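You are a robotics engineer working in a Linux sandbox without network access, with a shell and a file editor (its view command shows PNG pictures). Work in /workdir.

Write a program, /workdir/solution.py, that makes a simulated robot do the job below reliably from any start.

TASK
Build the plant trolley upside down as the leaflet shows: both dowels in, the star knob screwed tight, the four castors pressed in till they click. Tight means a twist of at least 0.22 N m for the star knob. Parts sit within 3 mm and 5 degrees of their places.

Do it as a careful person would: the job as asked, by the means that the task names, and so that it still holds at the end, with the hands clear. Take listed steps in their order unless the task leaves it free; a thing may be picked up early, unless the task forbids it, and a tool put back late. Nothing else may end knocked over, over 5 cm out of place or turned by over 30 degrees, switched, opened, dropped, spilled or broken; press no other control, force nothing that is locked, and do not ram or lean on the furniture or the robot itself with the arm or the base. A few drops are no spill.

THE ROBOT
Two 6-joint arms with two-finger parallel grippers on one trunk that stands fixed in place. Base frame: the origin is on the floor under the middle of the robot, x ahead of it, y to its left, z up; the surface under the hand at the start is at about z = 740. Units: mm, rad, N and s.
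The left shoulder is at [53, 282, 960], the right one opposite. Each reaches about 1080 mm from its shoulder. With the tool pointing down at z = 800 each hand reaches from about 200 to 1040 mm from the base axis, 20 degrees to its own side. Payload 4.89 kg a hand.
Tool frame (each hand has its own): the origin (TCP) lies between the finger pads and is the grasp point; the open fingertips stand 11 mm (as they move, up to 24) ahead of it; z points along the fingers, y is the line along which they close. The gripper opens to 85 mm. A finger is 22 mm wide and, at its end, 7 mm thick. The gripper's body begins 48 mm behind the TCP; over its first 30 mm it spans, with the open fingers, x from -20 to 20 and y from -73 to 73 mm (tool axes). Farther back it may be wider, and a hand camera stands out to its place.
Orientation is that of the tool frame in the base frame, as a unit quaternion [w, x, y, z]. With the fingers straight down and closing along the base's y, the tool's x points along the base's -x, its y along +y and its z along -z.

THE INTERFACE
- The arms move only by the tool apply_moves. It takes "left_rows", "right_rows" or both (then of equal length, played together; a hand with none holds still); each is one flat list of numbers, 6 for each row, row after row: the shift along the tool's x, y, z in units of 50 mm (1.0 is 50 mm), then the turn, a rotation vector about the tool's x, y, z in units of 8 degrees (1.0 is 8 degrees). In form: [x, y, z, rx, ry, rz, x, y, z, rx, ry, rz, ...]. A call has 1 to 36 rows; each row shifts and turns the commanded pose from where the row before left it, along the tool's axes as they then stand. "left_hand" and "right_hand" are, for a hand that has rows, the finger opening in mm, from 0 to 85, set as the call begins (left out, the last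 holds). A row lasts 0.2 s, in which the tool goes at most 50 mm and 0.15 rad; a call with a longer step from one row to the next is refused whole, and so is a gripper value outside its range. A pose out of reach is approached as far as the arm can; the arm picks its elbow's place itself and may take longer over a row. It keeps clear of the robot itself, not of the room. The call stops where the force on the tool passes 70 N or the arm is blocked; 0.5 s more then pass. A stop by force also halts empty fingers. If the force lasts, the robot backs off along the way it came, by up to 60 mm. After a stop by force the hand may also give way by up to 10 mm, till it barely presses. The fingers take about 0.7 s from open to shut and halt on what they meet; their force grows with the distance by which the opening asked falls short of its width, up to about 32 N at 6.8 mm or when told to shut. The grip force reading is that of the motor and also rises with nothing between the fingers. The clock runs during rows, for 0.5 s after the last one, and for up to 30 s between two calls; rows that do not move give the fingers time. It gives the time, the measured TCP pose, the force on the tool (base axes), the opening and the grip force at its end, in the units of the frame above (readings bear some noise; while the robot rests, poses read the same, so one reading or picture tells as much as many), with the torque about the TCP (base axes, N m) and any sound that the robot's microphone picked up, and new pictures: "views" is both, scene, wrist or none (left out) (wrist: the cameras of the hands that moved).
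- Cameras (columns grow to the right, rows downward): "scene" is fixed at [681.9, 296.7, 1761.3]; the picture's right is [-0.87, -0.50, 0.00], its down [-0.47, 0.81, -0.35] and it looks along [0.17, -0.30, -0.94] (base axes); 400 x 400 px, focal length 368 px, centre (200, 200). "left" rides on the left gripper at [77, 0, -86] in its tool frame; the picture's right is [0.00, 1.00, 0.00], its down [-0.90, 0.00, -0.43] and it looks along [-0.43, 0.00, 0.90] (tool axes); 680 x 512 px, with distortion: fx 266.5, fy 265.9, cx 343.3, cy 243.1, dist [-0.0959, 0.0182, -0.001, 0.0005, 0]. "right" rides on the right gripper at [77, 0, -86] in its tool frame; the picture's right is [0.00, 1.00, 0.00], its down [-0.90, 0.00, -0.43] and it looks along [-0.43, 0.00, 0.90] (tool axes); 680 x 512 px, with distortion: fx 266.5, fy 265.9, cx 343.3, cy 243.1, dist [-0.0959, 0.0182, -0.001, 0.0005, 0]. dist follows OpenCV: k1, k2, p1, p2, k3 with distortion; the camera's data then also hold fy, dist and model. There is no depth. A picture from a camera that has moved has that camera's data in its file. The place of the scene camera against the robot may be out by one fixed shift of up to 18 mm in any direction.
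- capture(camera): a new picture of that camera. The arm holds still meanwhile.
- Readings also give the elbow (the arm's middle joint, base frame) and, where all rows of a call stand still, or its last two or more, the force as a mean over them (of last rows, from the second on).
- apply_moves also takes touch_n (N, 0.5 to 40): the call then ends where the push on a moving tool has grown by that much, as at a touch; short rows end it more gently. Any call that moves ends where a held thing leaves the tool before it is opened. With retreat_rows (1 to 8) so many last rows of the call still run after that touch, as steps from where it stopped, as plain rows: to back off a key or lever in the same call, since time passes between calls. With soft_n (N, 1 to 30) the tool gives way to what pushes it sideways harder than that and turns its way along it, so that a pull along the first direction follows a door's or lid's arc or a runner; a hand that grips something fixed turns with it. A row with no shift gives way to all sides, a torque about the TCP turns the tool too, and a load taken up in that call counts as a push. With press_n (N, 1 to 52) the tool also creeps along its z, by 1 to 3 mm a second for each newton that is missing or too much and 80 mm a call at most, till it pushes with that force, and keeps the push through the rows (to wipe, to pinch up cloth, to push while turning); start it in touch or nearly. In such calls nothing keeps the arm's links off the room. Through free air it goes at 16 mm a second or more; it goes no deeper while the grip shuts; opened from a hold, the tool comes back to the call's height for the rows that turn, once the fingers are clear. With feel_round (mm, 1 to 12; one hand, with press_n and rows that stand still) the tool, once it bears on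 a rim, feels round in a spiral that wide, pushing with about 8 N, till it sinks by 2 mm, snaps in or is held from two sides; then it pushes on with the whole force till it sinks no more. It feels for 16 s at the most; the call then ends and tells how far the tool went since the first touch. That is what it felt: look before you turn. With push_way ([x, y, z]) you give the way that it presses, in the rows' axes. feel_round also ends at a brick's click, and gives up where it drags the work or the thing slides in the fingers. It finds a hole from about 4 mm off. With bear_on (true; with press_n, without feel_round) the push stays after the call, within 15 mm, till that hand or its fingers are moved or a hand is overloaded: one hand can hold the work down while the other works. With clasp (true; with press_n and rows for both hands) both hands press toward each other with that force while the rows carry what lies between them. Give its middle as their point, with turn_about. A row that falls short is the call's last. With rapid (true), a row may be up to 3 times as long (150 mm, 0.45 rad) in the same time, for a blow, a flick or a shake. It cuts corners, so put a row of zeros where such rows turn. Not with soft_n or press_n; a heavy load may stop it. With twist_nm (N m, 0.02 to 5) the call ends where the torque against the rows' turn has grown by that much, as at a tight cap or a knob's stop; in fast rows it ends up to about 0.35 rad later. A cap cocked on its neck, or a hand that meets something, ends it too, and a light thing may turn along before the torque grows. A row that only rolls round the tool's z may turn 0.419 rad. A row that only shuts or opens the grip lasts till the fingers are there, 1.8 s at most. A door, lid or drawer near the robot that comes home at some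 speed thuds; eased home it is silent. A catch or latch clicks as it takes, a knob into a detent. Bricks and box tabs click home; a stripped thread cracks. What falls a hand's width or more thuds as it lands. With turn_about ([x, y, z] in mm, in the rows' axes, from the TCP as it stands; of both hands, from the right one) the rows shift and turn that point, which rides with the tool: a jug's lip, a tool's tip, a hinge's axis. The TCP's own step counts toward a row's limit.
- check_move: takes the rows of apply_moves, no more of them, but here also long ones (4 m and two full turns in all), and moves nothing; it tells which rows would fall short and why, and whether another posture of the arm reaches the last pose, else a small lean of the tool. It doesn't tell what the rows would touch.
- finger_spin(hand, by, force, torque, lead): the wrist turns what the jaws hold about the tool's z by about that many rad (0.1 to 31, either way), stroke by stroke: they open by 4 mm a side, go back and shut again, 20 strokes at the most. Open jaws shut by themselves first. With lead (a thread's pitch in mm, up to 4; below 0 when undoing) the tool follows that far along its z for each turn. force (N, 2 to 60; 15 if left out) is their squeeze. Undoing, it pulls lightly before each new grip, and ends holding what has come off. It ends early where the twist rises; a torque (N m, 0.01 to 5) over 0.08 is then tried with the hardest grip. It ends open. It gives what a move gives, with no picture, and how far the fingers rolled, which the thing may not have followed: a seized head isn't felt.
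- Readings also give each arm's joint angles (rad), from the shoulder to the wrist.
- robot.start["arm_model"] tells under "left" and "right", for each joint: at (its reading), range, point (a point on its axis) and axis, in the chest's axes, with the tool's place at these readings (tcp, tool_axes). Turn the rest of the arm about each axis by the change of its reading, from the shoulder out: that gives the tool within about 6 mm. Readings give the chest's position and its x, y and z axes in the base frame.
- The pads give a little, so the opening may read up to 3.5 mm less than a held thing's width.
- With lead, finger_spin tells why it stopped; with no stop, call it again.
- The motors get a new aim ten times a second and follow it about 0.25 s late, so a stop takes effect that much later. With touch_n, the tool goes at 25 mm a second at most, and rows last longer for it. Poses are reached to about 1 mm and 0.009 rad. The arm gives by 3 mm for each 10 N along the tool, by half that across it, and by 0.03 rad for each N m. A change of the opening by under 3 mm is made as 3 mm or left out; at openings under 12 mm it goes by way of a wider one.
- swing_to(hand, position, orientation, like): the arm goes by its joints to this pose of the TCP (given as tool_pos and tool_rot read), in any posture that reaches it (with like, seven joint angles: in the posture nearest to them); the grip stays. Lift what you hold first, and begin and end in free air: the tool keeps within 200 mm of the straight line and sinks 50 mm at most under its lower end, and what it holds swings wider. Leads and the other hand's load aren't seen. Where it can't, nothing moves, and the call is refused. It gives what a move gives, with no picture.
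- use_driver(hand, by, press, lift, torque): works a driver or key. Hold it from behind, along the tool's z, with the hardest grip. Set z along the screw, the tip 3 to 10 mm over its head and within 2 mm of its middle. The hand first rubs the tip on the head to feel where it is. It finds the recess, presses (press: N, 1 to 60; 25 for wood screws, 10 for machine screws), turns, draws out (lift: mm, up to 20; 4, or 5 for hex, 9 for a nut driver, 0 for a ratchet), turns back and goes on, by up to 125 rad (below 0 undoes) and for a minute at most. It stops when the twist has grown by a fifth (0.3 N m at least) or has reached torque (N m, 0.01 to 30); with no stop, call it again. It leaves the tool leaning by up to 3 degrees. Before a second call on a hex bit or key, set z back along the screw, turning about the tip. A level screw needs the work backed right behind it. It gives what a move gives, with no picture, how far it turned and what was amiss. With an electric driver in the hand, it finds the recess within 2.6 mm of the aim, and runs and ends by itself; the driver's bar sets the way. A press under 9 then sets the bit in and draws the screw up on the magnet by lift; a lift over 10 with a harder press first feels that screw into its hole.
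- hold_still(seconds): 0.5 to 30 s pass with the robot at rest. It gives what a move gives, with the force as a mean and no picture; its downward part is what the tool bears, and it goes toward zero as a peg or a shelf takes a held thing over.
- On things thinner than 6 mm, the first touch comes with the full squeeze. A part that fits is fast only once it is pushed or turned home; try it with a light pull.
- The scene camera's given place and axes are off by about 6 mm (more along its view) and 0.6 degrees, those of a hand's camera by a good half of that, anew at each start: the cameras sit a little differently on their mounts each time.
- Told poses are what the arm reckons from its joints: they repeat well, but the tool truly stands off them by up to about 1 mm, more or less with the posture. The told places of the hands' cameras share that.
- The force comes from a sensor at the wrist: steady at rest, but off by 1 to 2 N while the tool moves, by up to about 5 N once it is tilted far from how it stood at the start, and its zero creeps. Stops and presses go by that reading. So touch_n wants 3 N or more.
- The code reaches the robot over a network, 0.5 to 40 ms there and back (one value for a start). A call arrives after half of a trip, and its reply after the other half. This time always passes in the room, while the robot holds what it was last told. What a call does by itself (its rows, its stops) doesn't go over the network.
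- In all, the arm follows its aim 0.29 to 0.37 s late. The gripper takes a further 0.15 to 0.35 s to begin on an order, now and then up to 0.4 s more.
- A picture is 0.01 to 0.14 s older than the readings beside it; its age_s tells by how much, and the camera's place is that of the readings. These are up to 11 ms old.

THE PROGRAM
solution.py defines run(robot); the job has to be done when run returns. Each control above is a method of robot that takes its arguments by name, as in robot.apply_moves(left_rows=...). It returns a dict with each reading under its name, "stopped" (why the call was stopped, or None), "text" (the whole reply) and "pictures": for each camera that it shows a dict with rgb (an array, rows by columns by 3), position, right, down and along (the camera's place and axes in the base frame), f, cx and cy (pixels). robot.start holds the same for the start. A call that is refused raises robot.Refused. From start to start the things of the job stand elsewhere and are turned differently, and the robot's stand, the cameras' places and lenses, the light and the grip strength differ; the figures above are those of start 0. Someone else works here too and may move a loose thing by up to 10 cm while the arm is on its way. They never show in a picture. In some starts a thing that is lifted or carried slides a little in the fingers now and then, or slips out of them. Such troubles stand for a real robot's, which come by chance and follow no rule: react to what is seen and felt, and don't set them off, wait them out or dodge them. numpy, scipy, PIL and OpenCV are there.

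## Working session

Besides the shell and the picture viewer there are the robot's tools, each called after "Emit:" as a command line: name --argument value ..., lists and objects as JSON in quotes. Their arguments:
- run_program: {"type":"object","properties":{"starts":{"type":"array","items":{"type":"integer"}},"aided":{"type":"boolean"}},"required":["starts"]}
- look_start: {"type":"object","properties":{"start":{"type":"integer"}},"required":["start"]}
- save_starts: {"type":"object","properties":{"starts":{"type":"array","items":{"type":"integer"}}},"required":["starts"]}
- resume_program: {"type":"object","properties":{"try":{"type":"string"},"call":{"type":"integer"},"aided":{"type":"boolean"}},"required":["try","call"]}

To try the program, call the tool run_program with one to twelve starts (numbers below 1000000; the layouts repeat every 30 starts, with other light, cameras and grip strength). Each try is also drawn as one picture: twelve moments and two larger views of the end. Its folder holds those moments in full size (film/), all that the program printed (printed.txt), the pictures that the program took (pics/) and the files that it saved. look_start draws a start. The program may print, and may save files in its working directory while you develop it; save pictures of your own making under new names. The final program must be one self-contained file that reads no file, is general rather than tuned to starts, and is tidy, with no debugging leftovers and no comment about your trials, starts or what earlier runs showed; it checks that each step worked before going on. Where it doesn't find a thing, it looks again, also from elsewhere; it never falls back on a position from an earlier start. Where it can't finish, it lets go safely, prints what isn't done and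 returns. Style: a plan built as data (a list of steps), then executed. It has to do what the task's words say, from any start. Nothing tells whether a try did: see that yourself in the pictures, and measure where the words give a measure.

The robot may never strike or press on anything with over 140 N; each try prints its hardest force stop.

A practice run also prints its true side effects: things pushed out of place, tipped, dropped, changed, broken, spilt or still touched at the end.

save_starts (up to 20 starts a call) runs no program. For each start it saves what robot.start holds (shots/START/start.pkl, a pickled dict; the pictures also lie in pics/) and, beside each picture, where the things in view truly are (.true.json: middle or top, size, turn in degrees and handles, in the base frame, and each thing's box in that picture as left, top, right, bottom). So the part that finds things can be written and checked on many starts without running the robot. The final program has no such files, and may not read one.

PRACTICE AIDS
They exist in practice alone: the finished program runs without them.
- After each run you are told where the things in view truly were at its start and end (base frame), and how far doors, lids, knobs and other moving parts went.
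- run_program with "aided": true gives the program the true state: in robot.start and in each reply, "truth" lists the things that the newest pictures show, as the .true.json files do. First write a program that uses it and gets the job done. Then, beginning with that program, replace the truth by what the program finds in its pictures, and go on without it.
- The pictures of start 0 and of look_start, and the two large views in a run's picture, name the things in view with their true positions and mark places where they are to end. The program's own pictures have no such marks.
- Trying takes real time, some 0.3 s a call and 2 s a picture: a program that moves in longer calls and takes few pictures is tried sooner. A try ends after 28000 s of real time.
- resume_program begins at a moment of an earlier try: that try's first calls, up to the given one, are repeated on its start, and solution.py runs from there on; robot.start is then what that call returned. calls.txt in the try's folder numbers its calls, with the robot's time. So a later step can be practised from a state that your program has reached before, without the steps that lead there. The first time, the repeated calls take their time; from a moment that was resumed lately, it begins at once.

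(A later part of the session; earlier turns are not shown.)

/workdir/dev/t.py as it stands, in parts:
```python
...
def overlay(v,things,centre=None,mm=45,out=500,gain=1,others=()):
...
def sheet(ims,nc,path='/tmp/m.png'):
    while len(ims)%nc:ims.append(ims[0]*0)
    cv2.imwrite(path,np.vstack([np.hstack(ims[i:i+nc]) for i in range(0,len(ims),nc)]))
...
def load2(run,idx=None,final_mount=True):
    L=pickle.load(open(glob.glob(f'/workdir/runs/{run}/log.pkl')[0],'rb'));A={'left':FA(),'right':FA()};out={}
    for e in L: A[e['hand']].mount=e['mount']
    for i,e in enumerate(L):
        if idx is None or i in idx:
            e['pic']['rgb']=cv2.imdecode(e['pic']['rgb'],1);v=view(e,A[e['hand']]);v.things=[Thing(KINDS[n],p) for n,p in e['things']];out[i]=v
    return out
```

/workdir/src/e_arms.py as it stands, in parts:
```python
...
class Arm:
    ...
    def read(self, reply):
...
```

Emit:
run_program --starts '[11,12,13,14,15,16]' --aided true

```text
start 11: the program ran to its end; ended at 878 s after 366 calls; force stops 0; side effects: none; picture: runs/025_start11/film.png
truly, at the start (base frame, mm): lower batten middle [935.0, 302.0, 774.0], turned 0.0 degrees; upper batten middle [935.0, 388.0, 774.0], turned 0.0 degrees; locating dowel middle [840.0, 230.0, 768.0], turned -90.0 degrees; locating dowel middle [900.0, 230.0, 768.0], turned -90.0 degrees; star knob middle [850.0, -130.0, 766.0], turned 0.0 degrees; stem castor middle [845.0, -224.0, 790.0], turned -90.0 degrees; stem castor middle [845.0, -309.0, 790.0], turned -90.0 degrees; stem castor middle [925.0, -224.0, 790.0], turned -90.0 degrees; stem castor middle [925.0, -309.0, 790.0], turned -90.0 degrees
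truly, at the end (base frame, mm): lower batten middle [966.0, 39.0, 779.0], turned -92.0 degrees; upper batten middle [966.0, 39.0, 779.0], turned -1.0 degrees; star knob middle [965.0, 40.0, 799.0], turned -5.0 degrees; stem castor middle [1073.0, 32.0, 806.0], turned -32.0 degrees; stem castor middle [868.0, 33.0, 806.0], turned -79.0 degrees; stem castor middle [961.0, -69.0, 806.0], turned -102.0 degrees; stem castor middle [964.0, 133.0, 806.0], turned -136.0 degrees; seat cover middle [962.0, -519.0, 798.0], its own corners [[832.0, -636.0, 799.0], [1080.0, -641.0, 799.0], [1087.0, -409.0, 799.0], [839.0, -404.0, 799.0]], 100% lying open; stool seat board middle [960.0, -520.0, 789.0], turned 0.0 degrees
truly, parts that move: island right top drawer slides from 0 (shut) to 351 (open) mm: 0 at the start, 0 to 0 on the way, 0 at the end
   0.5 -0.4] true yaw -92.0 tilt 0
  [325 792s] r touch_n=5 p[959.7 -71.5 820.3] e[-0.3 -0.1  2.9] er[ 0.2 -0.2  0.2] F[-2.1  0.4  5. ]  gap 26.0 spare 46 roll -111  
  [326 794s] r  p[959.7 -72.3 818.7] e[-0.3 -0.9 14.9] er[ 0.9 -0.6  0.3] F[-6.7 -0.5 24.7]  gap 26.0 spare 47 roll -111  snap
  [327 796s] r  p[959.8 -72.  818.9] e[-0.2 -0.5  0.7] er[ 0.1 -0.2  0.3] F[-1.4  1.1  2.1]  gap 26.0 spare 46 roll -111  snap
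  v60 located castor at [959.7 -71.2 820. ] yaw -101.9 tilt 0.0 sup 0.70 | err [-0.8  0.   0.9] true yaw -102.0 tilt 0
PLAN castor [ 844.9 -310.9  803.2] right cost 0.08 w 26 slant 0.0 | az 90 lean 50 cam 0.8 spare 134 roll -67 -> [867.6  32.1 818.6] az 98 lean 50 cam 0.8 spare 51 roll -91 
  v62 located castor at [ 844.9 -310.9  803.5] yaw -90.4 tilt 0.0 sup 0.78 | err [-0.   0.4  0.4] true yaw -90.0 tilt 0
  [344 823s] r jaws=0 p[ 845.1 -310.3  802.3] e[0.2 0.6 0.1] er[ 0.2  0.3 -0.2] F[-2.   0.8  1.3]  gap 26.4 spare 136 roll -68  
  v63 hold d[ 0.1 -0.1 -0.3 -0.   0.1 -0.1] castor at [874.1 -13.2 858.7] yaw -81.6 tilt 0.2 sup 0.73 | err [-0.2  0.   0.6] true yaw -81.0 tilt 0
  v63 work d[ 0.2 -0.  -0. ] upper batten at [966.   39.4 778.7] yaw -1.7 tilt 0.0 sup 0.94 | err [-0.   0.4 -0.3] true yaw -2.0 tilt 0
  v64 hold d[-0.2 -0.2  0.  -0.   0.  -0.1] castor at [867.1  30.7 841.4] yaw -81.5 tilt 0.1 sup 0.73 | err [-0.2 -0.1  0.3] true yaw -81.0 tilt 0
  v64 work d[-0.  -0.1  0. ] upper batten at [965.4  39.  778.6] yaw -1.7 tilt 0.0 sup 0.89 | err [-0.6  0.  -0.4] true yaw -2.0 tilt 0
  [354 838s] r touch_n=5 p[867.1  32.7 831.4] e[0. 0. 0.] er[-0. -0.  0.] F[-1.7  0.4  0.6]  gap 26.4 spare 51 roll -91 the force on the tool changed by as much as was as 
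  [356 857s] r press_n=8 p[868.   30.8 821.4] e[ 0.9 -1.9 -8. ] er[0.4 0.2 2.6] F[0.1 4.  6.5]  gap 22.8 spare 42 roll -87  
  [357 860s] r  p[868.3  31.1 819.4] e[ 1.2 -1.6 14.5] er[1.6 0.2 2.7] F[-11.2   2.1  48.3]  gap 22.8 spare 43 roll -86  snap
  [358 862s] r  p[868.3  31.2 819.5] e[ 1.1 -1.5  0.6] er[1.3 0.2 2.7] F[-4.2  3.4 22.4]  gap 22.8 spare 42 roll -86  snap
  [360 866s] r  p[868.9  28.2 858.1] e[  0.6  -3.  -11.5] er[0.1 0.5 2.5] F[-1.4  0.8  0.6]  gap 46.0 spare 30 roll -82  
  v66 located castor at [867.9  30.8 819.5] yaw -79.3 tilt 0.0 sup 0.77 | err [-0.5  0.   0.4] true yaw -79.0 tilt 0
done: press in the castors
  [365 877s] r jaws=None p[ 620.4 -459.5 1032.5] e[0.5 0.7 2.7] er[-0.1  0.1  0.3] F[-0.7  0.4  0. ]  gap 84.8 spare 359 roll -146  
calls 366 views 67 cpu 107

start 12: the program ran to its end; ended at 1012 s after 466 calls; force stops 0; side effects: seat cover was pushed out of place; picture: runs/025_start12/film.png
truly, at the start (base frame, mm): lower batten middle [935.0, 302.0, 774.0], turned 0.0 degrees; upper batten middle [935.0, 388.0, 774.0], turned 0.0 degrees; locating dowel middle [840.0, 230.0, 768.0], turned -90.0 degrees; locating dowel middle [900.0, 230.0, 768.0], turned -90.0 degrees; star knob middle [850.0, -130.0, 766.0], turned 0.0 degrees; stem castor middle [845.0, -224.0, 790.0], turned -90.0 degrees; stem castor middle [845.0, -309.0, 790.0], turned -90.0 degrees; stem castor middle [925.0, -224.0, 790.0], turned -90.0 degrees; stem castor middle [925.0, -309.0, 790.0], turned -90.0 degrees
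truly, at the end (base frame, mm): lower batten middle [966.0, 39.0, 779.0], turned -91.0 degrees; upper batten middle [966.0, 39.0, 779.0], turned -2.0 degrees; star knob middle [965.0, 40.0, 799.0], turned -10.0 degrees; stem castor middle [1073.0, 31.0, 806.0], turned -31.0 degrees; stem castor middle [962.0, -69.0, 806.0], turned -102.0 degrees; stem castor middle [962.0, 133.0, 806.0], turned -136.0 degrees; stem castor middle [877.0, -360.0, 767.0], turned 79.0 degrees; seat cover middle [936.0, -453.0, 794.0], its own corners [[786.0, -514.0, 771.0], [1012.0, -596.0, 799.0], [1082.0, -382.0, 781.0], [844.0, -371.0, 781.0]], 90% lying open; stool seat board middle [960.0, -520.0, 789.0], turned 0.0 degrees
truly, parts that move: island right top drawer slides from 0 (shut) to 351 (open) mm: 0 at the start, 0 to 0 on the way, 0 at the end
91
  [428 945s] r touch_n=8 p[ 891.3 -360.   801.7] e[0. 0. 0.] er[-0.  0.  0.] F[-3.2  0.1  0.4]  gap 60.8 spare 168 roll -5 the force on the tool changed by as much as was as 
press in the castors: the hand met something above the castor
PLAN castor [ 891.7 -360.2  767.1] right cost 7.33 w 39.5 slant 0.0 | az 146 lean 20 cam -0.3 spare 18 roll 155 -> [697.5  97.5 753.3] az 165 lean 20 cam -0.3 spare 49 roll 141 LAY DOWN
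  v82 located castor at [ 889.6 -358.6  766.1] yaw 79.5 tilt 90.0 sup 0.53 | err [-0.7  1.6 -0.9] true yaw 79.0 tilt 91
  [437 961s] r touch_n=8 p[ 890.  -359.2  802.9] e[0. 0. 0.] er[ 0.  0. -0.] F[ 0.3  0.5 -0.4]  gap 60.5 spare 20 roll 154 the force on the tool changed by as much as was as 
press in the castors: the hand met something above the castor
PLAN castor [ 889.6 -358.6  766.1] right cost 7.77 w 39.5 slant 0.0 | az -10 lean 35 cam -0.6 spare 219 roll -5 -> [697.5  97.5 753.3] az 30 lean 35 cam -0.6 spare 232 roll 0 LAY DOWN
  v84 located castor at [ 892.7 -360.7  766.7] yaw 80.3 tilt 90.0 sup 0.58 | err [ 2.4 -0.7 -0.3] true yaw 79.0 tilt 91 <<<<
  [446 978s] r touch_n=8 p[ 885.4 -359.4  803.8] e[0. 0. 0.] er[ 0.  0. -0.] F[-3.7 -0.8  3.2]  gap 60.5 spare 218 roll -5 the force on the tool changed by as much as was as 
press in the castors: the hand met something above the castor
PLAN castor [ 892.7 -360.7  766.7] right cost 7.75 w 39.5 slant 0.0 | az 145 lean 20 cam 0.3 spare 17 roll -25 -> [697.5  97.5 753.3] az 165 lean 20 cam 0.3 spare 49 roll -39 LAY DOWN
  v86 located castor at [ 891.1 -360.2  767. ] yaw 80.1 tilt 90.0 sup 0.69 | err [ 0.8 -0.2  0. ] true yaw 79.0 tilt 91
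  [455 992s] r touch_n=8 p[ 891.7 -360.8  802.3] e[0. 0. 0.] er[ 0. -0.  0.] F[-0.4  0.3 -0.5]  gap 60.5 spare 16 roll -26 the force on the tool changed by as much as was as 
press in the castors: the hand met something above the castor
PLAN castor [ 891.1 -360.2  767. ] right cost 7.82 w 39.5 slant 0.0 | az -35 lean 20 cam -0.3 spare 154 roll -31 -> [697.5  97.5 753.3] az 5 lean 20 cam -0.3 spare 170 roll -26 LAY DOWN
  v88 located castor at [ 891.3 -360.5  767.5] yaw 80.6 tilt 90.0 sup 0.58 | err [ 1.  -0.6  0.5] true yaw 79.0 tilt 91
  [464 1005s] r touch_n=8 p[ 891.7 -360.1  803.1] e[0. 0. 0.] er[0. 0. 0.] F[-2.4 -0.9  2. ]  gap 60.5 spare 153 roll -31 the force on the tool changed by as much as was as 
press in the castors: the hand met something above the castor
stopped: it failed too often; not done: press in the castors
calls 466 views 89 cpu 117

start 13: the program ran to its end; ended at 845 s after 369 calls; force stops 0; side effects: none; picture: runs/025_start13/film.png
truly, at the start (base frame, mm): lower batten middle [935.0, 302.0, 774.0], turned 0.0 degrees; upper batten middle [935.0, 388.0, 774.0], turned 0.0 degrees; locating dowel middle [840.0, 230.0, 768.0], turned -90.0 degrees; locating dowel middle [900.0, 230.0, 768.0], turned -90.0 degrees; star knob middle [850.0, -130.0, 766.0], turned 0.0 degrees; stem castor middle [845.0, -224.0, 790.0], turned -90.0 degrees; stem castor middle [845.0, -309.0, 790.0], turned -90.0 degrees; stem castor middle [925.0, -224.0, 790.0], turned -90.0 degrees; stem castor middle [925.0, -309.0, 790.0], turned -90.0 degrees
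truly, at the end (base frame, mm): lower batten middle [964.0, 42.0, 779.0], turned -90.0 degrees; upper batten middle [964.0, 42.0, 779.0], turned 0.0 degrees; star knob middle [964.0, 41.0, 799.0], turned -3.0 degrees; stem castor middle [1071.0, 38.0, 806.0], turned -30.0 degrees; stem castor middle [866.0, 33.0, 806.0], turned -74.0 degrees; stem castor middle [962.0, -67.0, 806.0], turned -100.0 degrees; stem castor middle [958.0, 136.0, 806.0], turned -135.0 degrees; seat cover middle [962.0, -519.0, 798.0], its own corners [[832.0, -636.0, 799.0], [1080.0, -641.0, 799.0], [1087.0, -409.0, 799.0], [839.0, -404.0, 799.0]], 100% lying open; stool seat board middle [960.0, -520.0, 789.0], turned 0.0 degrees
truly, parts that move: island right top drawer slides from 0 (shut) to 351 (open) mm: 0 at the start, 0 to 0 on the way, 0 at the end
[-1.5  0.3  0.2] true yaw -92.0 tilt 0
  [328 763s] r touch_n=5 p[957.3 -69.2 820.5] e[-0.1 -0.2  2.5] er[ 0.1 -0.1 -0.2] F[ 0.4 -1.2  7.3]  gap 26.0 spare 49 roll -113  
  [329 765s] r  p[957.3 -69.9 819.2] e[-0.1 -0.9 15.2] er[ 0.9 -0.5 -0.2] F[-3.8 -1.5 29.1]  gap 26.0 spare 50 roll -113  snap
  [330 766s] r  p[957.4 -69.6 819.4] e[-0.  -0.6  0.7] er[ 0.2 -0.2 -0.2] F[ 1.2 -0.1  5.8]  gap 26.0 spare 49 roll -112  snap
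  v60 located castor at [957.3 -69.6 820.2] yaw -102.0 tilt 0.0 sup 0.71 | err [-0.2 -0.4  1.1] true yaw -102.0 tilt 0
PLAN castor [ 844.3 -310.4  802.5] right cost 0.08 w 26 slant 0.0 | az 90 lean 50 cam 0.8 spare 136 roll -67 -> [866.2  34.  819.3] az 103 lean 50 cam 0.8 spare 35 roll -84 
  v62 located castor at [ 844.3 -311.1  804.4] yaw -89.8 tilt 0.0 sup 0.69 | err [-0.8  0.1  1.3] true yaw -90.0 tilt 0
  [347 792s] r jaws=0 p[ 843.8 -310.8  803.1] e[-0.4  0.4 -0. ] er[ 0.4  0.1 -0.2] F[ 1.3 -0.6  3.2]  gap 26.0 spare 135 roll -67  
  v63 hold d[-0.2  0.2  0.1  0.1  0.   0. ] castor at [876.2  -9.9 859.5] yaw -76.9 tilt 0.1 sup 0.66 | err [-0.3 -0.7  1.4] true yaw -76.0 tilt 0
  v63 work d[-0.1  0.1 -0. ] upper batten at [964.   41.5 779.2] yaw -1.9 tilt 0.0 sup 0.92 | err [-1.   0.5  0.2] true yaw -2.0 tilt 0
  v64 hold d[-0.2 -0.1  0.   0.   0.  -0. ] castor at [865.9  33.8 842.4] yaw -77.3 tilt 0.1 sup 0.62 | err [0.4 0.  1.3] true yaw -77.0 tilt 0
  v64 work d[ 0. -0.  0.] upper batten at [964.1  41.2 779. ] yaw -2.0 tilt 0.0 sup 0.86 | err [-0.9  0.2 -0. ] true yaw -2.0 tilt 0
  [358 808s] r touch_n=5 p[867.1  34.5 832.6] e[0. 0. 0.] er[-0. -0. -0.] F[ 0.4 -0.4  2.1]  gap 25.5 spare 34 roll -84 the force on the tool changed by as much as was as 
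  [360 826s] r press_n=8 p[866.   30.2 821.3] e[-1.1 -4.4 -9.3] er[0.6 0.1 2.5] F[4.5 3.4 8.9]  gap 23.1 spare 28 roll -80  
  [361 828s] r  p[866.6  30.1 819.7] e[-0.5 -4.5 14.9] er[ 1.7 -0.1  2.7] F[-7.   2.2 51.8]  gap 22.9 spare 28 roll -79  snap
  [362 830s] r  p[866.6  30.1 819.8] e[-0.4 -4.4  0.6] er[ 1.6 -0.   2.8] F[ 0.8  3.3 26.8]  gap 22.9 spare 27 roll -79  snap
  [363 833s] r jaws=46 p[866.6  30.1 819.8] e[-0.4 -4.4  0.6] er[1.6 0.  2.6] F[ 0.7 -0.7  2.7]  gap 46.0 spare 28 roll -79  
  [364 835s] r  p[864.4  24.8 856.5] e[ -2.2  -5.3 -13.3] er[-0.1  0.5  2.2] F[ 0.3 -0.5  2.2]  gap 46.0 spare 19 roll -75  
  v66 located castor at [866.4  30.6 820. ] yaw -74.1 tilt 0.0 sup 0.75 | err [-0.2 -0.2  0.9] true yaw -74.0 tilt 0
done: press in the castors
calls 369 views 67 cpu 98

start 14: the program ran to its end; ended at 919 s after 385 calls; force stops 0; side effects: none; picture: runs/025_start14/film.png
truly, at the start (base frame, mm): lower batten middle [935.0, 302.0, 774.0], turned 0.0 degrees; upper batten middle [935.0, 388.0, 774.0], turned 0.0 degrees; locating dowel middle [840.0, 230.0, 768.0], turned -90.0 degrees; locating dowel middle [900.0, 230.0, 768.0], turned -90.0 degrees; star knob middle [850.0, -130.0, 766.0], turned 0.0 degrees; stem castor middle [845.0, -224.0, 790.0], turned -90.0 degrees; stem castor middle [845.0, -309.0, 790.0], turned -90.0 degrees; stem castor middle [925.0, -224.0, 790.0], turned -90.0 degrees; stem castor middle [925.0, -309.0, 790.0], turned -90.0 degrees; trolley deck middle [965.0, 40.0, 776.0], turned -90.0 degrees; trolley kit board middle [965.0, 40.0, 756.0], turned -90.0 degrees
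truly, at the end (base frame, mm): lower batten middle [964.0, 40.0, 779.0], turned -92.0 degrees; upper batten middle [964.0, 40.0, 779.0], turned -2.0 degrees; locating dowel middle [967.0, 100.0, 773.0], turned -103.0 degrees; star knob middle [965.0, 40.0, 799.0], turned -9.0 degrees; stem castor middle [1072.0, 33.0, 806.0], turned -26.0 degrees; stem castor middle [958.0, -68.0, 806.0], turned -101.0 degrees; stem castor middle [962.0, 134.0, 806.0], turned -136.0 degrees; stem castor middle [871.0, 38.0, 806.0], turned -38.0 degrees; seat cover middle [962.0, -519.0, 798.0], its own corners [[832.0, -636.0, 799.0], [1080.0, -641.0, 799.0], [1087.0, -409.0, 799.0], [839.0, -404.0, 799.0]], 100% lying open; stool seat board middle [960.0, -520.0, 789.0], turned 0.0 degrees
truly, parts that move: island right top drawer slides from 0 (shut) to 351 (open) mm: 0 at the start, 0 to 0 on the way, 0 at the end
tilt 0
  v65 work d[-0.3  0.   0. ] lower batten at [964.1  40.4 778.9] yaw -92.4 tilt 0.0 sup 0.94 | err [ 0.1  0.4 -0.1] true yaw -92.0 tilt 0
  v66 hold d[-0.  -0.2  0.2  0.   0.  -0.1] castor at [957.9 -70.8 842.3] yaw -102.7 tilt 0.4 sup 0.66 | err [-0.6 -0.5  1.3] true yaw -102.0 tilt 0
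  v66 work d[-0.1  0.1  0. ] lower batten at [964.   40.4 778.9] yaw -92.4 tilt 0.1 sup 0.94 | err [-0.   0.4 -0.1] true yaw -92.0 tilt 0
  [349 850s] r touch_n=5 p[957.9 -71.3 820.9] e[ 0.4 -0.1  2.7] er[-0.1  0.1  0.2] F[-1.3  0.7  1.4]  gap 26.1 spare 48 roll -112  
  [350 852s] r  p[957.3 -72.  819.6] e[-0.2 -0.8 15.2] er[ 0.8 -0.3  0.4] F[-5.8  0.8 22.7]  gap 26.1 spare 50 roll -112  snap
  [351 853s] r  p[957.5 -71.7 819.8] e[-0.  -0.5  0.7] er[ 0.  -0.   0.2] F[ 0.4  2.  -0.7]  gap 25.5 spare 49 roll -112  snap
  v68 located castor at [957.6 -70.5 819.5] yaw -101.8 tilt 0.0 sup 0.69 | err [ 0.1 -0.3  0.4] true yaw -101.0 tilt 0
PLAN castor [ 907.7 -146.7  774.9] right cost 0.25 w 23 slant 0.0 | az 27 lean 6 cam -0.1 spare 58 roll 50 -> [873.3  37.  818.9] az -37 lean 50 cam 0.8 spare 47 roll 120 
  v70 located castor at [ 908.9 -146.3  775.4] yaw -114.7 tilt 54.3 sup 0.73 | err [ 1.3 -0.2  0.6] true yaw -115.0 tilt 55
  [367 883s] r jaws=0 p[ 909.2 -141.4  789.1] e[-0.7  1.1  0.2] er[-0.2 -0.  -0.3] F[-0.2  0.2 -0.5]  gap 22.9 spare 56 roll 50  
  v71 hold d[ 0.9 -0.6 -0.2  0.   0.  -0.1] castor at [838.5  65.4 859.4] yaw -37.2 tilt 0.2 sup 0.67 | err [0.7 0.8 1.3] true yaw -38.0 tilt 1
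  v71 work d[-0.   0.2 -0. ] upper batten at [964.9  40.5 779.6] yaw -2.0 tilt 0.1 sup 0.88 | err [0.9 0.5 0.6] true yaw -2.0 tilt 0
  v72 hold d[ 0.5 -0.4 -0.3 -0.   0.  -0.1] castor at [874.2  36.9 843.4] yaw -37.3 tilt 0.3 sup 0.65 | err [1.5 0.2 1.3] true yaw -38.0 tilt 1
  v72 work d[ 0.  0. -0.] upper batten at [965.1  40.4 779.8] yaw -2.1 tilt 0.1 sup 0.94 | err [1.1 0.4 0.8] true yaw -2.0 tilt 0
  [376 900s] r touch_n=5 p[862.5  45.5 825.3] e[0. 0. 0.] er[0. 0. 0.] F[0.2 0.6 3.2]  gap 22.9 spare 47 roll 120 the force on the tool changed by as much as was as 
  [377 902s] r  p[861.4  45.7 823.4] e[-1.1  0.2 14.6] er[-0.6 -0.9 -0.2] F[-5.  -2.8 27.6]  gap 22.9 spare 48 roll 120  snap
  [378 904s] r  p[861.5  45.6 823.5] e[-1.1  0.1  0.6] er[-0.4 -0.3 -0.3] F[-2.4  0.4  4.2]  gap 22.9 spare 47 roll 119  snap
  v74 located castor at [873.2  37.5 821.1] yaw -38.2 tilt 0.0 sup 0.73 | err [0.4 0.9 2. ] true yaw -38.0 tilt 0
done: press in the castors
calls 385 views 75 cpu 111

start 15: the program ran to its end; ended at 802 s after 358 calls; force stops 0; side effects: none; picture: runs/025_start15/film.png
truly, at the start (base frame, mm): lower batten middle [935.0, 302.0, 774.0], turned 0.0 degrees; upper batten middle [935.0, 388.0, 774.0], turned 0.0 degrees; locating dowel middle [840.0, 230.0, 768.0], turned -90.0 degrees; locating dowel middle [900.0, 230.0, 768.0], turned -90.0 degrees; star knob middle [850.0, -130.0, 766.0], turned 0.0 degrees; stem castor middle [845.0, -224.0, 790.0], turned -90.0 degrees; stem castor middle [845.0, -309.0, 790.0], turned -90.0 degrees; stem castor middle [925.0, -224.0, 790.0], turned -90.0 degrees; stem castor middle [925.0, -309.0, 790.0], turned -90.0 degrees
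truly, at the end (base frame, mm): lower batten middle [966.0, 40.0, 779.0], turned -92.0 degrees; upper batten middle [966.0, 39.0, 779.0], turned -2.0 degrees; star knob middle [965.0, 40.0, 799.0], turned -8.0 degrees; stem castor middle [1073.0, 31.0, 806.0], turned -33.0 degrees; stem castor middle [867.0, 34.0, 806.0], turned -82.0 degrees; stem castor middle [960.0, -69.0, 806.0], turned -103.0 degrees; stem castor middle [963.0, 134.0, 806.0], turned -137.0 degrees; seat cover middle [962.0, -519.0, 798.0], its own corners [[832.0, -636.0, 799.0], [1080.0, -641.0, 799.0], [1087.0, -409.0, 799.0], [839.0, -404.0, 799.0]], 100% lying open; stool seat board middle [960.0, -520.0, 789.0], turned 0.0 degrees
truly, parts that move: island right top drawer slides from 0 (shut) to 351 (open) mm: 0 at the start, 0 to 0 on the way, 0 at the end
0.9  2.4] true yaw -103.0 tilt 0 <<<<
  v57 work d[0.  0.1 0. ] lower batten at [965.8  39.6 779.6] yaw -92.2 tilt 0.0 sup 0.95 | err [-0.2 -0.4  0.6] true yaw -92.0 tilt 0
  v58 hold d[-0.4  0.   0.2 -0.   0.   0. ] castor at [959.5 -70.9 841.9] yaw -102.5 tilt 0.4 sup 0.72 | err [ 0.1 -0.7  1.8] true yaw -103.0 tilt 0
  v58 work d[0.  0.1 0. ] lower batten at [965.8  39.4 779.9] yaw -92.2 tilt 0.0 sup 0.93 | err [-0.2 -0.6  0.9] true yaw -92.0 tilt 0
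  [323 745s] r touch_n=5 p[959.4 -71.4 822.2] e[-0.1  0.3  1.9] er[ 0.2  0.2 -0. ] F[ 2.4 -2.8  2.6]  gap 22.7 spare 47 roll -112  
  [324 746s] r  p[959.5 -72.2 821. ] e[-0.1 -0.5 15.3] er[ 0.6 -0.3 -0.1] F[-3.2 -6.  24. ]  gap 22.7 spare 48 roll -112  snap
  [325 748s] r  p[959.7 -72.  821.3] e[ 0.2 -0.3  0.8] er[ 0.4 -0.  -0. ] F[ 3.3 -5.2  1.8]  gap 22.7 spare 47 roll -112  snap
  v60 located castor at [959.4 -71.3 821. ] yaw -102.4 tilt 0.0 sup 0.77 | err [-0.1 -0.1  1.9] true yaw -103.0 tilt 0
PLAN castor [ 845.1 -310.9  803.7] right cost 0.08 w 26 slant 0.0 | az 90 lean 50 cam 0.8 spare 135 roll -67 -> [867.2  32.6 819.9] az 98 lean 50 cam 0.8 spare 53 roll -92 
  v62 located castor at [ 845.3 -311.6  805. ] yaw -90.0 tilt 0.0 sup 0.76 | err [ 0.3 -0.3  1.9] true yaw -90.0 tilt 0
  [341 772s] r jaws=0 p[ 845.9 -312.2  804. ] e[ 0.6 -0.5  0.3] er[-0.   0.4 -0.3] F[ 2.8 -2.5 -1. ]  gap 25.6 spare 133 roll -67  
  v63 hold d[-0.1 -0.2  0.2 -0.   0.  -0.1] castor at [874.3 -11.8 859.9] yaw -82.6 tilt 0.1 sup 0.75 | err [ 0.  -0.6  1.8] true yaw -82.0 tilt 0
  v63 work d[ 0.4 -0.1 -0. ] upper batten at [965.8  39.2 779.8] yaw -2.2 tilt 0.0 sup 0.94 | err [-0.2  0.2  0.8] true yaw -2.0 tilt 0
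  v64 hold d[-0.2  0.2  0.2  0.   0.  -0. ] castor at [867.2  32.2 842.5] yaw -82.1 tilt 0.1 sup 0.70 | err [-0.1 -0.6  1.4] true yaw -82.0 tilt 0
  v64 work d[-0.  -0.2 -0. ] upper batten at [965.7  38.9 780. ] yaw -2.2 tilt 0.0 sup 0.90 | err [-0.3 -0.1  1. ] true yaw -2.0 tilt 0
  [349 785s] r touch_n=5 p[867.6  30.9 821.3] e[ 0.2 -0.1  1.9] er[0.2 0.  0.1] F[ 2.5 -2.1  2.3]  gap 25.6 spare 52 roll -92  
  [350 787s] r  p[868.   30.7 820.2] e[ 0.7 -0.3 15.4] er[ 0.9 -0.2  0.1] F[ 0.  -5.5 25.9]  gap 25.6 spare 53 roll -91  snap
  [351 788s] r  p[868.   30.9 820.4] e[ 0.6 -0.1  0.7] er[ 0.1 -0.1  0.2] F[ 5.8 -2.9  0.4]  gap 25.6 spare 52 roll -91  snap
  v66 located castor at [867.7  32.  820.7] yaw -81.7 tilt 0.0 sup 0.79 | err [0.4 0.3 1.6] true yaw -82.0 tilt 0
done: press in the castors
calls 358 views 67 cpu 99

start 16: the program ran to its end; ended at 997 s after 403 calls; force stops 0; side effects: none; picture: runs/025_start16/film.png
truly, at the start (base frame, mm): lower batten middle [935.0, 302.0, 774.0], turned 0.0 degrees; upper batten middle [935.0, 388.0, 774.0], turned 0.0 degrees; locating dowel middle [840.0, 230.0, 768.0], turned -90.0 degrees; locating dowel middle [900.0, 230.0, 768.0], turned -90.0 degrees; star knob middle [850.0, -130.0, 766.0], turned 0.0 degrees; stem castor middle [845.0, -224.0, 790.0], turned -90.0 degrees; stem castor middle [845.0, -309.0, 790.0], turned -90.0 degrees; stem castor middle [925.0, -224.0, 790.0], turned -90.0 degrees; stem castor middle [925.0, -309.0, 790.0], turned -90.0 degrees
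truly, at the end (base frame, mm): lower batten middle [966.0, 40.0, 779.0], turned -90.0 degrees; upper batten middle [966.0, 40.0, 779.0], turned 0.0 degrees; locating dowel middle [966.0, 101.0, 773.0], turned -75.0 degrees; locating dowel middle [966.0, -19.0, 773.0], turned -129.0 degrees; star knob middle [850.0, -130.0, 766.0], turned 0.0 degrees; stem castor middle [845.0, -224.0, 790.0], turned -90.0 degrees; stem castor middle [845.0, -309.0, 790.0], turned -90.0 degrees; stem castor middle [925.0, -224.0, 790.0], turned -90.0 degrees; stem castor middle [925.0, -309.0, 790.0], turned -90.0 degrees; seat cover middle [962.0, -519.0, 798.0], its own corners [[832.0, -636.0, 799.0], [1080.0, -641.0, 799.0], [1087.0, -409.0, 799.0], [839.0, -404.0, 799.0]], 100% lying open; stool seat board middle [960.0, -520.0, 789.0], turned 0.0 degrees
truly, parts that move: island right top drawer slides from 0 (shut) to 351 (open) mm: 0 at the start, 0 to 0 on the way, 0 at the end
8] -90.7 0.0 0.69
  missing ['star knob'] views 115 cpu 244
screw the star knob tight: no star knob is to be seen
  [345 842s] r jaws=85 p[ 950.6 -146.1  903.3] e[-0.6  0.5 -2.3] er[-0.   0.2  0.1] F[1.3 0.5 0. ]  gap 85.1 spare 73 roll -128  
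  mount left [1.38, 0.96, -11.69, 0.01, 0.19, -0.12]
  mount right [1.64, 3.92, 1.54, -0.38, 0.27, -0.17]
  found deck [965.2  40.8 769.4] 90.2 0.0 0.92
  found dowel [965.  100.8 772.4] -74.9 0.0 0.62
  found dowel [965.5 -19.1 772.4] 10.0 0.0 0.59
  found lower batten [965.1  40.4 778.4] -89.7 0.0 0.89
  found upper batten [965.1  40.4 778.4] -0.1 0.0 0.96
  found castor [ 924.4 -310.8  802.9] -91.2 0.0 0.71
  found castor [ 844.7 -310.9  803.1] -90.0 0.0 0.71
  found castor [ 924.3 -225.7  802.7] -91.3 0.0 0.72
  found castor [ 844.6 -226.   802.8] -90.7 0.0 0.69
  missing ['star knob'] views 123 cpu 260
screw the star knob tight: no star knob is to be seen
  mount left [1.38, 0.96, -11.69, 0.01, 0.19, -0.12]
  mount right [1.64, 3.92, 1.54, -0.38, 0.27, -0.17]
  found deck [965.2  40.8 769.4] 90.2 0.0 0.92
  found dowel [965.  100.8 772.4] -74.9 0.0 0.62
  found dowel [965.5 -19.1 772.4] 10.0 0.0 0.59
  found lower batten [965.1  40.4 778.4] -89.7 0.0 0.89
  found upper batten [965.1  40.4 778.4] -0.1 0.0 0.96
  found castor [ 924.4 -310.8  802.9] -91.2 0.0 0.71
  found castor [ 844.7 -310.9  803.1] -90.0 0.0 0.71
  found castor [ 924.3 -225.7  802.7] -91.3 0.0 0.72
  found castor [ 844.6 -226.   802.8] -90.7 0.0 0.69
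  missing ['star knob'] views 131 cpu 278
screw the star knob tight: no star knob is to be seen
  mount left [1.38, 0.96, -11.69, 0.01, 0.19, -0.12]
  mount right [1.64, 3.92, 1.54, -0.38, 0.27, -0.17]
  found deck [965.2  40.8 769.4] 90.2 0.0 0.92
  found dowel [965.  100.8 772.4] -74.9 0.0 0.62
  found dowel [965.5 -19.1 772.4] 10.0 0.0 0.59
  found lower batten [965.1  40.4 778.4] -89.7 0.0 0.89
  found upper batten [965.1  40.4 778.4] -0.1 0.0 0.96
  found castor [ 924.4 -310.8  802.9] -91.2 0.0 0.71
  found castor [ 844.7 -310.9  803.1] -90.0 0.0 0.71
  found castor [ 924.3 -225.7  802.7] -91.3 0.0 0.72
  found castor [ 844.6 -226.   802.8] -90.7 0.0 0.69
  missing ['star knob'] views 139 cpu 292
screw the star knob tight: no star knob is to be seen
stopped: it failed too often; not done: screw the star knob tight, press in the castors
  [402 996s] l jaws=None p[ 622.5  460.2 1030.6] e[2.6 0.3 0.5] er[ 0.1  0.4 -0.5] F[-0.5 -0.6 -1.7]  gap 85.1 spare 339 roll -147  
calls 403 views 139 cpu 292
```

```bash
cd /workdir; for s in 11 12 13 14 15 16; do echo "== $s"; grep -v '^  \|^PLAN\|^done' runs/025_start$s/printed.txt | uniq -c | cut -c1-150; done; grep -n 'T\[' runs/025_start1[135]/printed.txt | cut -d: -f3- | cut -c1-170 | awk 'NR%1==0' | grep -v 'F\[[^]]*\] T\[-*0.0[0-9]*, -*0.0[0-9]*, -*0.0[0-9]*\]' | head -30
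```

```text
== 11
      1 calls 366 views 67 cpu 107
== 12
      1 press in the castors: the castor slipped out of the fingers
     12 press in the castors: the hand met something above the castor
      1 stopped: it failed too often; not done: press in the castors
      1 calls 466 views 89 cpu 117
== 13
      1 calls 369 views 67 cpu 98
== 14
      1 lay the upper batten across it: the upper batten slipped out of the fingers
      1 press in the castors: the castor slipped out of the fingers
      1 calls 385 views 75 cpu 111
== 15
      1 calls 358 views 67 cpu 99
== 16
      1 lay the upper batten across it: the upper batten slipped out of the fingers
     12 screw the star knob tight: no star knob is to be seen
      1 stopped: it failed too often; not done: screw the star knob tight, press in the castors
      1 calls 403 views 139 cpu 292
  [167 344s] l  p[965.9  47.9 823. ] e[-0.   0.4  3.9] er[-0.  -0.1 -0.1] F[ 1.  -0.5  6.7] T[0.08, 0.15, -0.06] gap 35.6 spare 11 roll 102  
  [169 347s] l  p[965.9  47.7 824.5] e[-0.   0.1 -2.5] er[ 0.2 -0.  -0.1] F[ 0.4  0.7 -8.1] T[0.11, -0.01, -0.05] gap 35.6 spare 10 roll 102  
  [242 651s] l jaws=0 twist_nm=0.45 p[960.8  47.3 815.1] e[0. 0. 0.] er[-0.  0.  0.] F[ 1.8 -0.8 -0.4] T[0.04, 0.03, -0.32] gap 35.6 spare 72 roll 139 the torque grew by 
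  [243 652s] l  p[961.9  46.7 815.1] e[0.1 0.3 0.1] er[0.2 0.  1.2] F[-0.7  2.1  0. ] T[0.01, 0.5, -0.25] gap 35.6 spare 69 roll 138  
  [244 654s] l  p[962.   46.7 815.1] e[-0.2  0.1  0.2] er[0.2 0.  1.5] F[-6.5  3.6  0.6] T[0.22, 0.09, 0.11] gap 35.6 spare 65 roll 135  
  [245 655s] l  p[962.2  46.9 815.1] e[-0.4  0.1  0.2] er[0.3 0.2 2. ] F[-5.7  5.1  0. ] T[0.25, -0.03, 0.36] gap 35.6 spare 61 roll 133  
  [246 656s] l  p[962.3  47.3 815.1] e[-0.6  0.4  0.2] er[-0.1  0.3  2. ] F[-1.3  2.9  0.1] T[0.14, -0.46, 0.66] gap 36.0 spare 57 roll 130  
  [247 658s] l  p[962.4  47.7 815.2] e[-0.9  0.6  0.3] er[0.1 0.1 1.9] F[-5.9  4.5  0.2] T[0.03, -0.08, 0.49] gap 36.0 spare 53 roll 126  
  [248 659s] l  p[962.3  47.7 815.2] e[-0.8  0.7  0.3] er[0.2 0.1 0.9] F[-2.1  2.6  0.1] T[0.01, 0.32, 0.12] gap 36.0 spare 53 roll 127  
  [161 301s] l  p[955.5  45.3 821.1] e[-0.1 -0.3  0.1] er[-0.3  0.2 -0.3] F[ 1.   0.7 -0.1] T[-0.1, 0.07, -0.1] gap 35.6 spare 99 roll 170  
  [162 303s] l  p[955.4  45.2 825.3] e[-0.2 -0.4  0.3] er[-0.2  0.2 -0.3] F[ 0.9  1.  -0.9] T[-0.11, 0.05, -0.12] gap 35.6 spare 99 roll 170  
  [164 306s] l  p[963.4  50.6 820.9] e[-0.1  0.2  4.1] er[-0.2  0.5 -0. ] F[1.8 0.9 8.7] T[0.33, 0.2, -0.09] gap 35.6 spare 11 roll 102  
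  [165 308s] l  p[963.3  50.6 820.9] e[-0.2  0.2  0. ] er[-0.2  0.5 -0. ] F[3.  1.  2.7] T[0.3, 0.06, -0.05] gap 35.6 spare 11 roll 102  
  [166 309s] l  p[963.2  49.6 822.9] e[-0.3 -0.8 -2. ] er[-0.   0.5 -0.1] F[ 0.7 -0.7 -5.9] T[0.33, 0.06, -0.07] gap 35.6 spare 11 roll 102  
  [167 310s] l  p[963.3  49.5 821. ] e[-0.2 -0.9  0.1] er[-0.1  0.4 -0.1] F[ 0.9 -0.8  1.9] T[0.37, 0.08, -0.05] gap 35.6 spare 11 roll 102  
  [241 627s] l jaws=0 twist_nm=0.45 p[958.8  47.4 813.3] e[0. 0. 0.] er[-0. -0. -0.] F[ 2.5 -0.1  0.6] T[-0.07, -0.09, -0.23] gap 35.6 spare 77 roll 142 the torque grew b
  [242 628s] l  p[958.6  47.9 813.3] e[ 0.3 -0.2  0.2] er[ 0.1 -0.   1.2] F[ 1.7 -0.4  0.9] T[0.19, -0.28, 0.38] gap 35.6 spare 76 roll 141  
  [243 629s] l  p[959.7  48.1 813.4] e[ 1.1 -0.3  0.3] er[ 0.2 -0.   1.3] F[ 3.6 -1.1  1.5] T[0.15, 0.47, 0.23] gap 35.6 spare 71 roll 138  
  [244 631s] l  p[960.   48.4 813.3] e[ 1.1 -0.1  0.2] er[-0.1 -0.3  1.8] F[ 5.7 -0.2  1. ] T[0.16, -0.29, 0.74] gap 35.6 spare 69 roll 136  
  [245 632s] l  p[960.5  48.7 813.2] e[ 1.3 -0.1  0.2] er[-0.1 -0.3  1.6] F[ 8.9 -0.8  0.7] T[0.09, 0.51, 0.69] gap 35.6 spare 64 roll 132  
  [246 633s] l  p[961.1  49.1 813. ] e[ 1.6  0.2 -0. ] er[ 0.  -0.3  2. ] F[ 9.9 -1.1  1.4] T[0.13, 0.44, 0.73] gap 35.9 spare 60 roll 130  
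  [247 634s] l  p[961.4  49.3 813. ] e[ 1.5  0.1 -0.1] er[-0.1 -0.1  1.8] F[0.6 2.4 1.5] T[0.18, -0.3, 0.64] gap 35.9 spare 55 roll 126  
  [248 636s] l  p[961.4  49.3 813. ] e[ 1.6  0.2 -0.1] er[-0.  -0.2  0.9] F[ 9.5 -1.   0.8] T[0.04, 0.25, 0.43] gap 35.9 spare 55 roll 126  
  [156 296s] l  p[957.   43.9 824.3] e[0.  0.4 1.4] er[ 0. -0.  0.] F[1.  0.9 0.2] T[-0.06, 0.16, -0.14] gap 35.6 spare 98 roll 171  
  [157 297s] l  p[956.9  43.9 828.1] e[-0.1  0.4  1.2] er[ 0. -0.  0.] F[0.6 0.3 0.3] T[0.0, 0.11, -0.05] gap 35.6 spare 98 roll 171  
  [158 298s] l  p[957.   43.9 824. ] e[0.  0.4 1.1] er[ 0. -0.  0.] F[1.  0.5 0.5] T[0.0, 0.17, -0.1] gap 35.6 spare 98 roll 171  
  [159 301s] l  p[964.4  49.1 822.9] e[-0.1  0.5  4.2] er[-0.  -0.1  0.2] F[0.9 0.7 6.3] T[0.1, -0.02, 0.06] gap 35.6 spare 13 roll 102  
  [160 302s] l  p[964.4  49.1 822.9] e[-0.1  0.4  0. ] er[ 0.1 -0.   0.2] F[ 0.1  1.1 -4.3] T[0.1, -0.09, 0.04] gap 35.6 spare 12 roll 102  
  [164 310s] l  p[956.8  44.4 822.3] e[0.3 0.5 0.1] er[-0.1  0.3  0.1] F[0.6 0.6 1. ] T[-0.02, 0.17, -0.09] gap 56.5 spare 97 roll 171  
  [235 606s] l jaws=0 twist_nm=0.45 p[960.   48.3 814.9] e[0. 0. 0.] er[-0.  0. -0.] F[-1.6  0.4  3. ] T[0.02, 0.01, -0.55] gap 35.6 spare 65 roll 133 the torque grew by 
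```

```bash
cd /workdir; grep -n 'PLAN castor\|slipped\|left the tool\|press in\|located castor' runs/025_start12/printed.txt | cut -c1-200 | head -30; grep -n 'PLAN castor\|slipped\|left the tool\|press in' runs/025_start14/printed.txt | cut -c1-200
```

```text
90:PLAN castor [ 845.3 -226.1  803.3] left cost 1.21 w 23 slant 0.0 | az -90 lean 60 cam 0.9 spare 18 roll 125 -> [1075.2   30.5  818.4] az -32 lean 60 cam 0.9 spare 8 roll 168 
91:  v44 located castor at [ 845.  -224.8  803.5] yaw -89.9 tilt 0.0 sup 0.66 | err [0.  1.5 0.4] true yaw -90.0 tilt 0
100:  v48 located castor at [1074.5   29.7  820.2] yaw -31.8 tilt 0.0 sup 0.63 | err [-0.4 -0.1  1.1] true yaw -32.0 tilt 0
101:PLAN castor [ 924.8 -311.   803.8] right cost 0.48 w 26 slant 0.0 | az 89 lean 50 cam 0.8 spare 59 roll -70 -> [961.4 131.9 818.2] az 43 lean 50 cam 0.8 spare 16 roll -165 
102:  v50 located castor at [ 925.2 -311.2  803.9] yaw -90.1 tilt 0.0 sup 0.71 | err [0.2 0.1 0.8] true yaw -90.0 tilt 0
104:  [300 704s] r  p[ 924.6 -310.9  822.6] e[0. 0. 0.] er[0. 0. 0.] F[-0.2  1.4 -0.9]  gap 0.0 spare 54 roll -69 the held thing left the tool; the commanded pose is now the measured one 
105:press in the castors: the castor slipped out of the fingers
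106:PLAN castor [ 924.8 -226.   803.9] right cost 0.43 w 26 slant 0.0 | az 89 lean 50 cam 0.8 spare 65 roll -79 -> [961.4 131.9 818.2] az 43 lean 50 cam 0.8 spare 16 roll -165 
107:  v54 located castor at [ 925.3 -226.3  804.2] yaw -90.2 tilt 0.0 sup 0.75 | err [ 0.3 -0.   1.1] true yaw -90.0 tilt 0
116:  v58 located castor at [961.7 132.  820.2] yaw -137.4 tilt 0.0 sup 0.73 | err [ 0.3 -0.5  1.1] true yaw -137.0 tilt 0
117:PLAN castor [ 845.2 -311.1  803.5] right cost 0.16 w 26 slant 0.0 | az 90 lean 50 cam 0.8 spare 134 roll -67 -> [958.9 -71.  819.6] az 78 lean 50 cam 0.8 spare 48 roll -112 
118:  v60 located castor at [ 845.1 -311.3  804. ] yaw -89.8 tilt 0.0 sup 0.70 | err [ 0.1 -0.1  0.9] true yaw -90.0 tilt 0
130:  v64 located castor at [962.  -71.7 819.9] yaw -102.0 tilt 0.0 sup 0.72 | err [ 0.4 -0.5  0.8] true yaw -102.0 tilt 0
131:PLAN castor [ 890.8 -360.2  767.5] right cost 5.91 w 39.5 slant 0.0 | az 14 lean 35 cam 0.6 spare 223 roll -160 -> [697.5  97.5 753.3] az 55 lean 35 cam 0.6 spare 232 roll -154 LAY DOWN
132:  v66 located castor at [ 890.6 -360.4  767.6] yaw 79.9 tilt 90.0 sup 0.76 | err [ 0.3 -0.3  0.6] true yaw 79.0 tilt 91
134:press in the castors: the hand met something above the castor
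135:PLAN castor [ 890.6 -360.4  767.6] right cost 6.04 w 39.5 slant 0.0 | az -35 lean 35 cam 0.6 spare 190 roll 149 -> [697.5  97.5 753.3] az 5 lean 35 cam 0.6 spare 208 roll 155 LAY DOWN
136:  v68 located castor at [ 890.4 -360.1  767.6] yaw 80.3 tilt 90.0 sup 0.71 | err [ 0.1 -0.1  0.6] true yaw 79.0 tilt 91
138:press in the castors: the hand met something above the castor
139:PLAN castor [ 890.4 -360.1  767.6] right cost 6.32 w 39.5 slant 0.0 | az 145 lean 20 cam 0.3 spare 19 roll -26 -> [697.5  97.5 753.3] az 165 lean 20 cam 0.3 spare 49 roll -39 LAY DOWN
140:  v70 located castor at [ 890.8 -360.4  767.5] yaw 80.2 tilt 90.0 sup 0.75 | err [ 0.5 -0.4  0.5] true yaw 79.0 tilt 91
142:press in the castors: the hand met something above the castor
143:PLAN castor [ 890.8 -360.4  767.5] right cost 6.67 w 39.5 slant 0.0 | az 15 lean 20 cam 0.3 spare 172 roll -159 -> [697.5  97.5 753.3] az 55 lean 20 cam 0.3 spare 183 roll -153 LAY DOWN
144:  v72 located castor at [ 890.3 -360.3  767.1] yaw 80.7 tilt 90.0 sup 0.73 | err [-0.  -0.4  0.1] true yaw 79.0 tilt 91
146:press in the castors: the hand met something above the castor
147:PLAN castor [ 890.3 -360.3  767.1] right cost 6.76 w 39.5 slant 0.0 | az -34 lean 20 cam 0.3 spare 155 roll 149 -> [697.5  97.5 753.3] az 5 lean 20 cam 0.3 spare 170 roll 154 LAY DOWN
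148:  v74 located castor at [ 890.6 -359.9  767.2] yaw 80.1 tilt 90.0 sup 0.73 | err [0.3 0.1 0.2] true yaw 79.0 tilt 91
150:press in the castors: the hand met something above the castor
151:PLAN castor [ 890.6 -359.9  767.2] right cost 6.94 w 39.5 slant 0.0 | az 15 lean 35 cam -0.6 spare 223 roll 20 -> [697.5  97.5 753.3] az 55 lean 35 cam -0.6 spare 232 roll 26 LAY DOWN
152:  v76 located castor at [ 892.6 -359.5  766.7] yaw 80.6 tilt 90.0 sup 0.57 | err [ 2.3  0.4 -0.3] true yaw 79.0 tilt 91
51:  [119 246s] l jaws=None p[877.3 160.  837.2] e[0. 0. 0.] er[-0.  0. -0.] F[-3.  -0.5 -0.7]  gap 0.0 spare 189 roll -166 the held thing left the tool; the commanded pose is now the measured one 
52:lay the upper batten across it: the upper batten slipped out of the fingers
89:PLAN castor [ 845.3 -226.3  803.7] left cost 0.85 w 23 slant 0.0 | az -90 lean 55 cam 0.8 spare 18 roll 123 -> [1074.4   31.2  819.9] az -27 lean 55 cam 0.8 spare 8 roll 170 
100:PLAN castor [ 924.8 -311.1  804. ] right cost 0.47 w 26 slant 0.0 | az 89 lean 50 cam 0.8 spare 59 roll -70 -> [960.3 131.6 820.2] az 43 lean 50 cam 0.8 spare 18 roll -165 
103:  [298 761s] r jaws=None p[925.3 -35.1 870.5] e[0. 0. 0.] er[ 0.  0. -0.] F[-0.2 -0.1 -1.5]  gap 0.0 spare 108 roll -141 the held thing left the tool; the commanded pose is now the measured one 
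104:press in the castors: the castor slipped out of the fingers
105:PLAN castor [ 924.8 -226.2  804. ] right cost 0.42 w 26 slant 0.0 | az 89 lean 50 cam 0.8 spare 64 roll -78 -> [960.3 131.6 820.2] az 43 lean 50 cam 0.8 spare 18 roll -165 
117:PLAN castor [ 845.2 -311.3  803.8] right cost 0.16 w 26 slant 0.0 | az 90 lean 50 cam 0.8 spare 134 roll -67 -> [958.1 -70.5 819.7] az 78 lean 50 cam 0.8 spare 48 roll -112 
128:PLAN castor [ 907.7 -146.7  774.9] right cost 0.25 w 23 slant 0.0 | az 27 lean 6 cam -0.1 spare 58 roll 50 -> [873.3  37.  818.9] az -37 lean 50 cam 0.8 spare 47 roll 120 
139:done: press in the castors
```

```bash
cd /workdir; cat > /tmp/a.py <<'EOF'
exec(open('/workdir/dev/t.py').read())
V=load2('025_start12',[51,52,65,66,5,6])
sheet([overlay(V[i],[],None,out=600) for i in (51,52,65,66)],2)
EOF
rm -f /tmp/m.png; python /tmp/a.py
```

```text
(no output)
```

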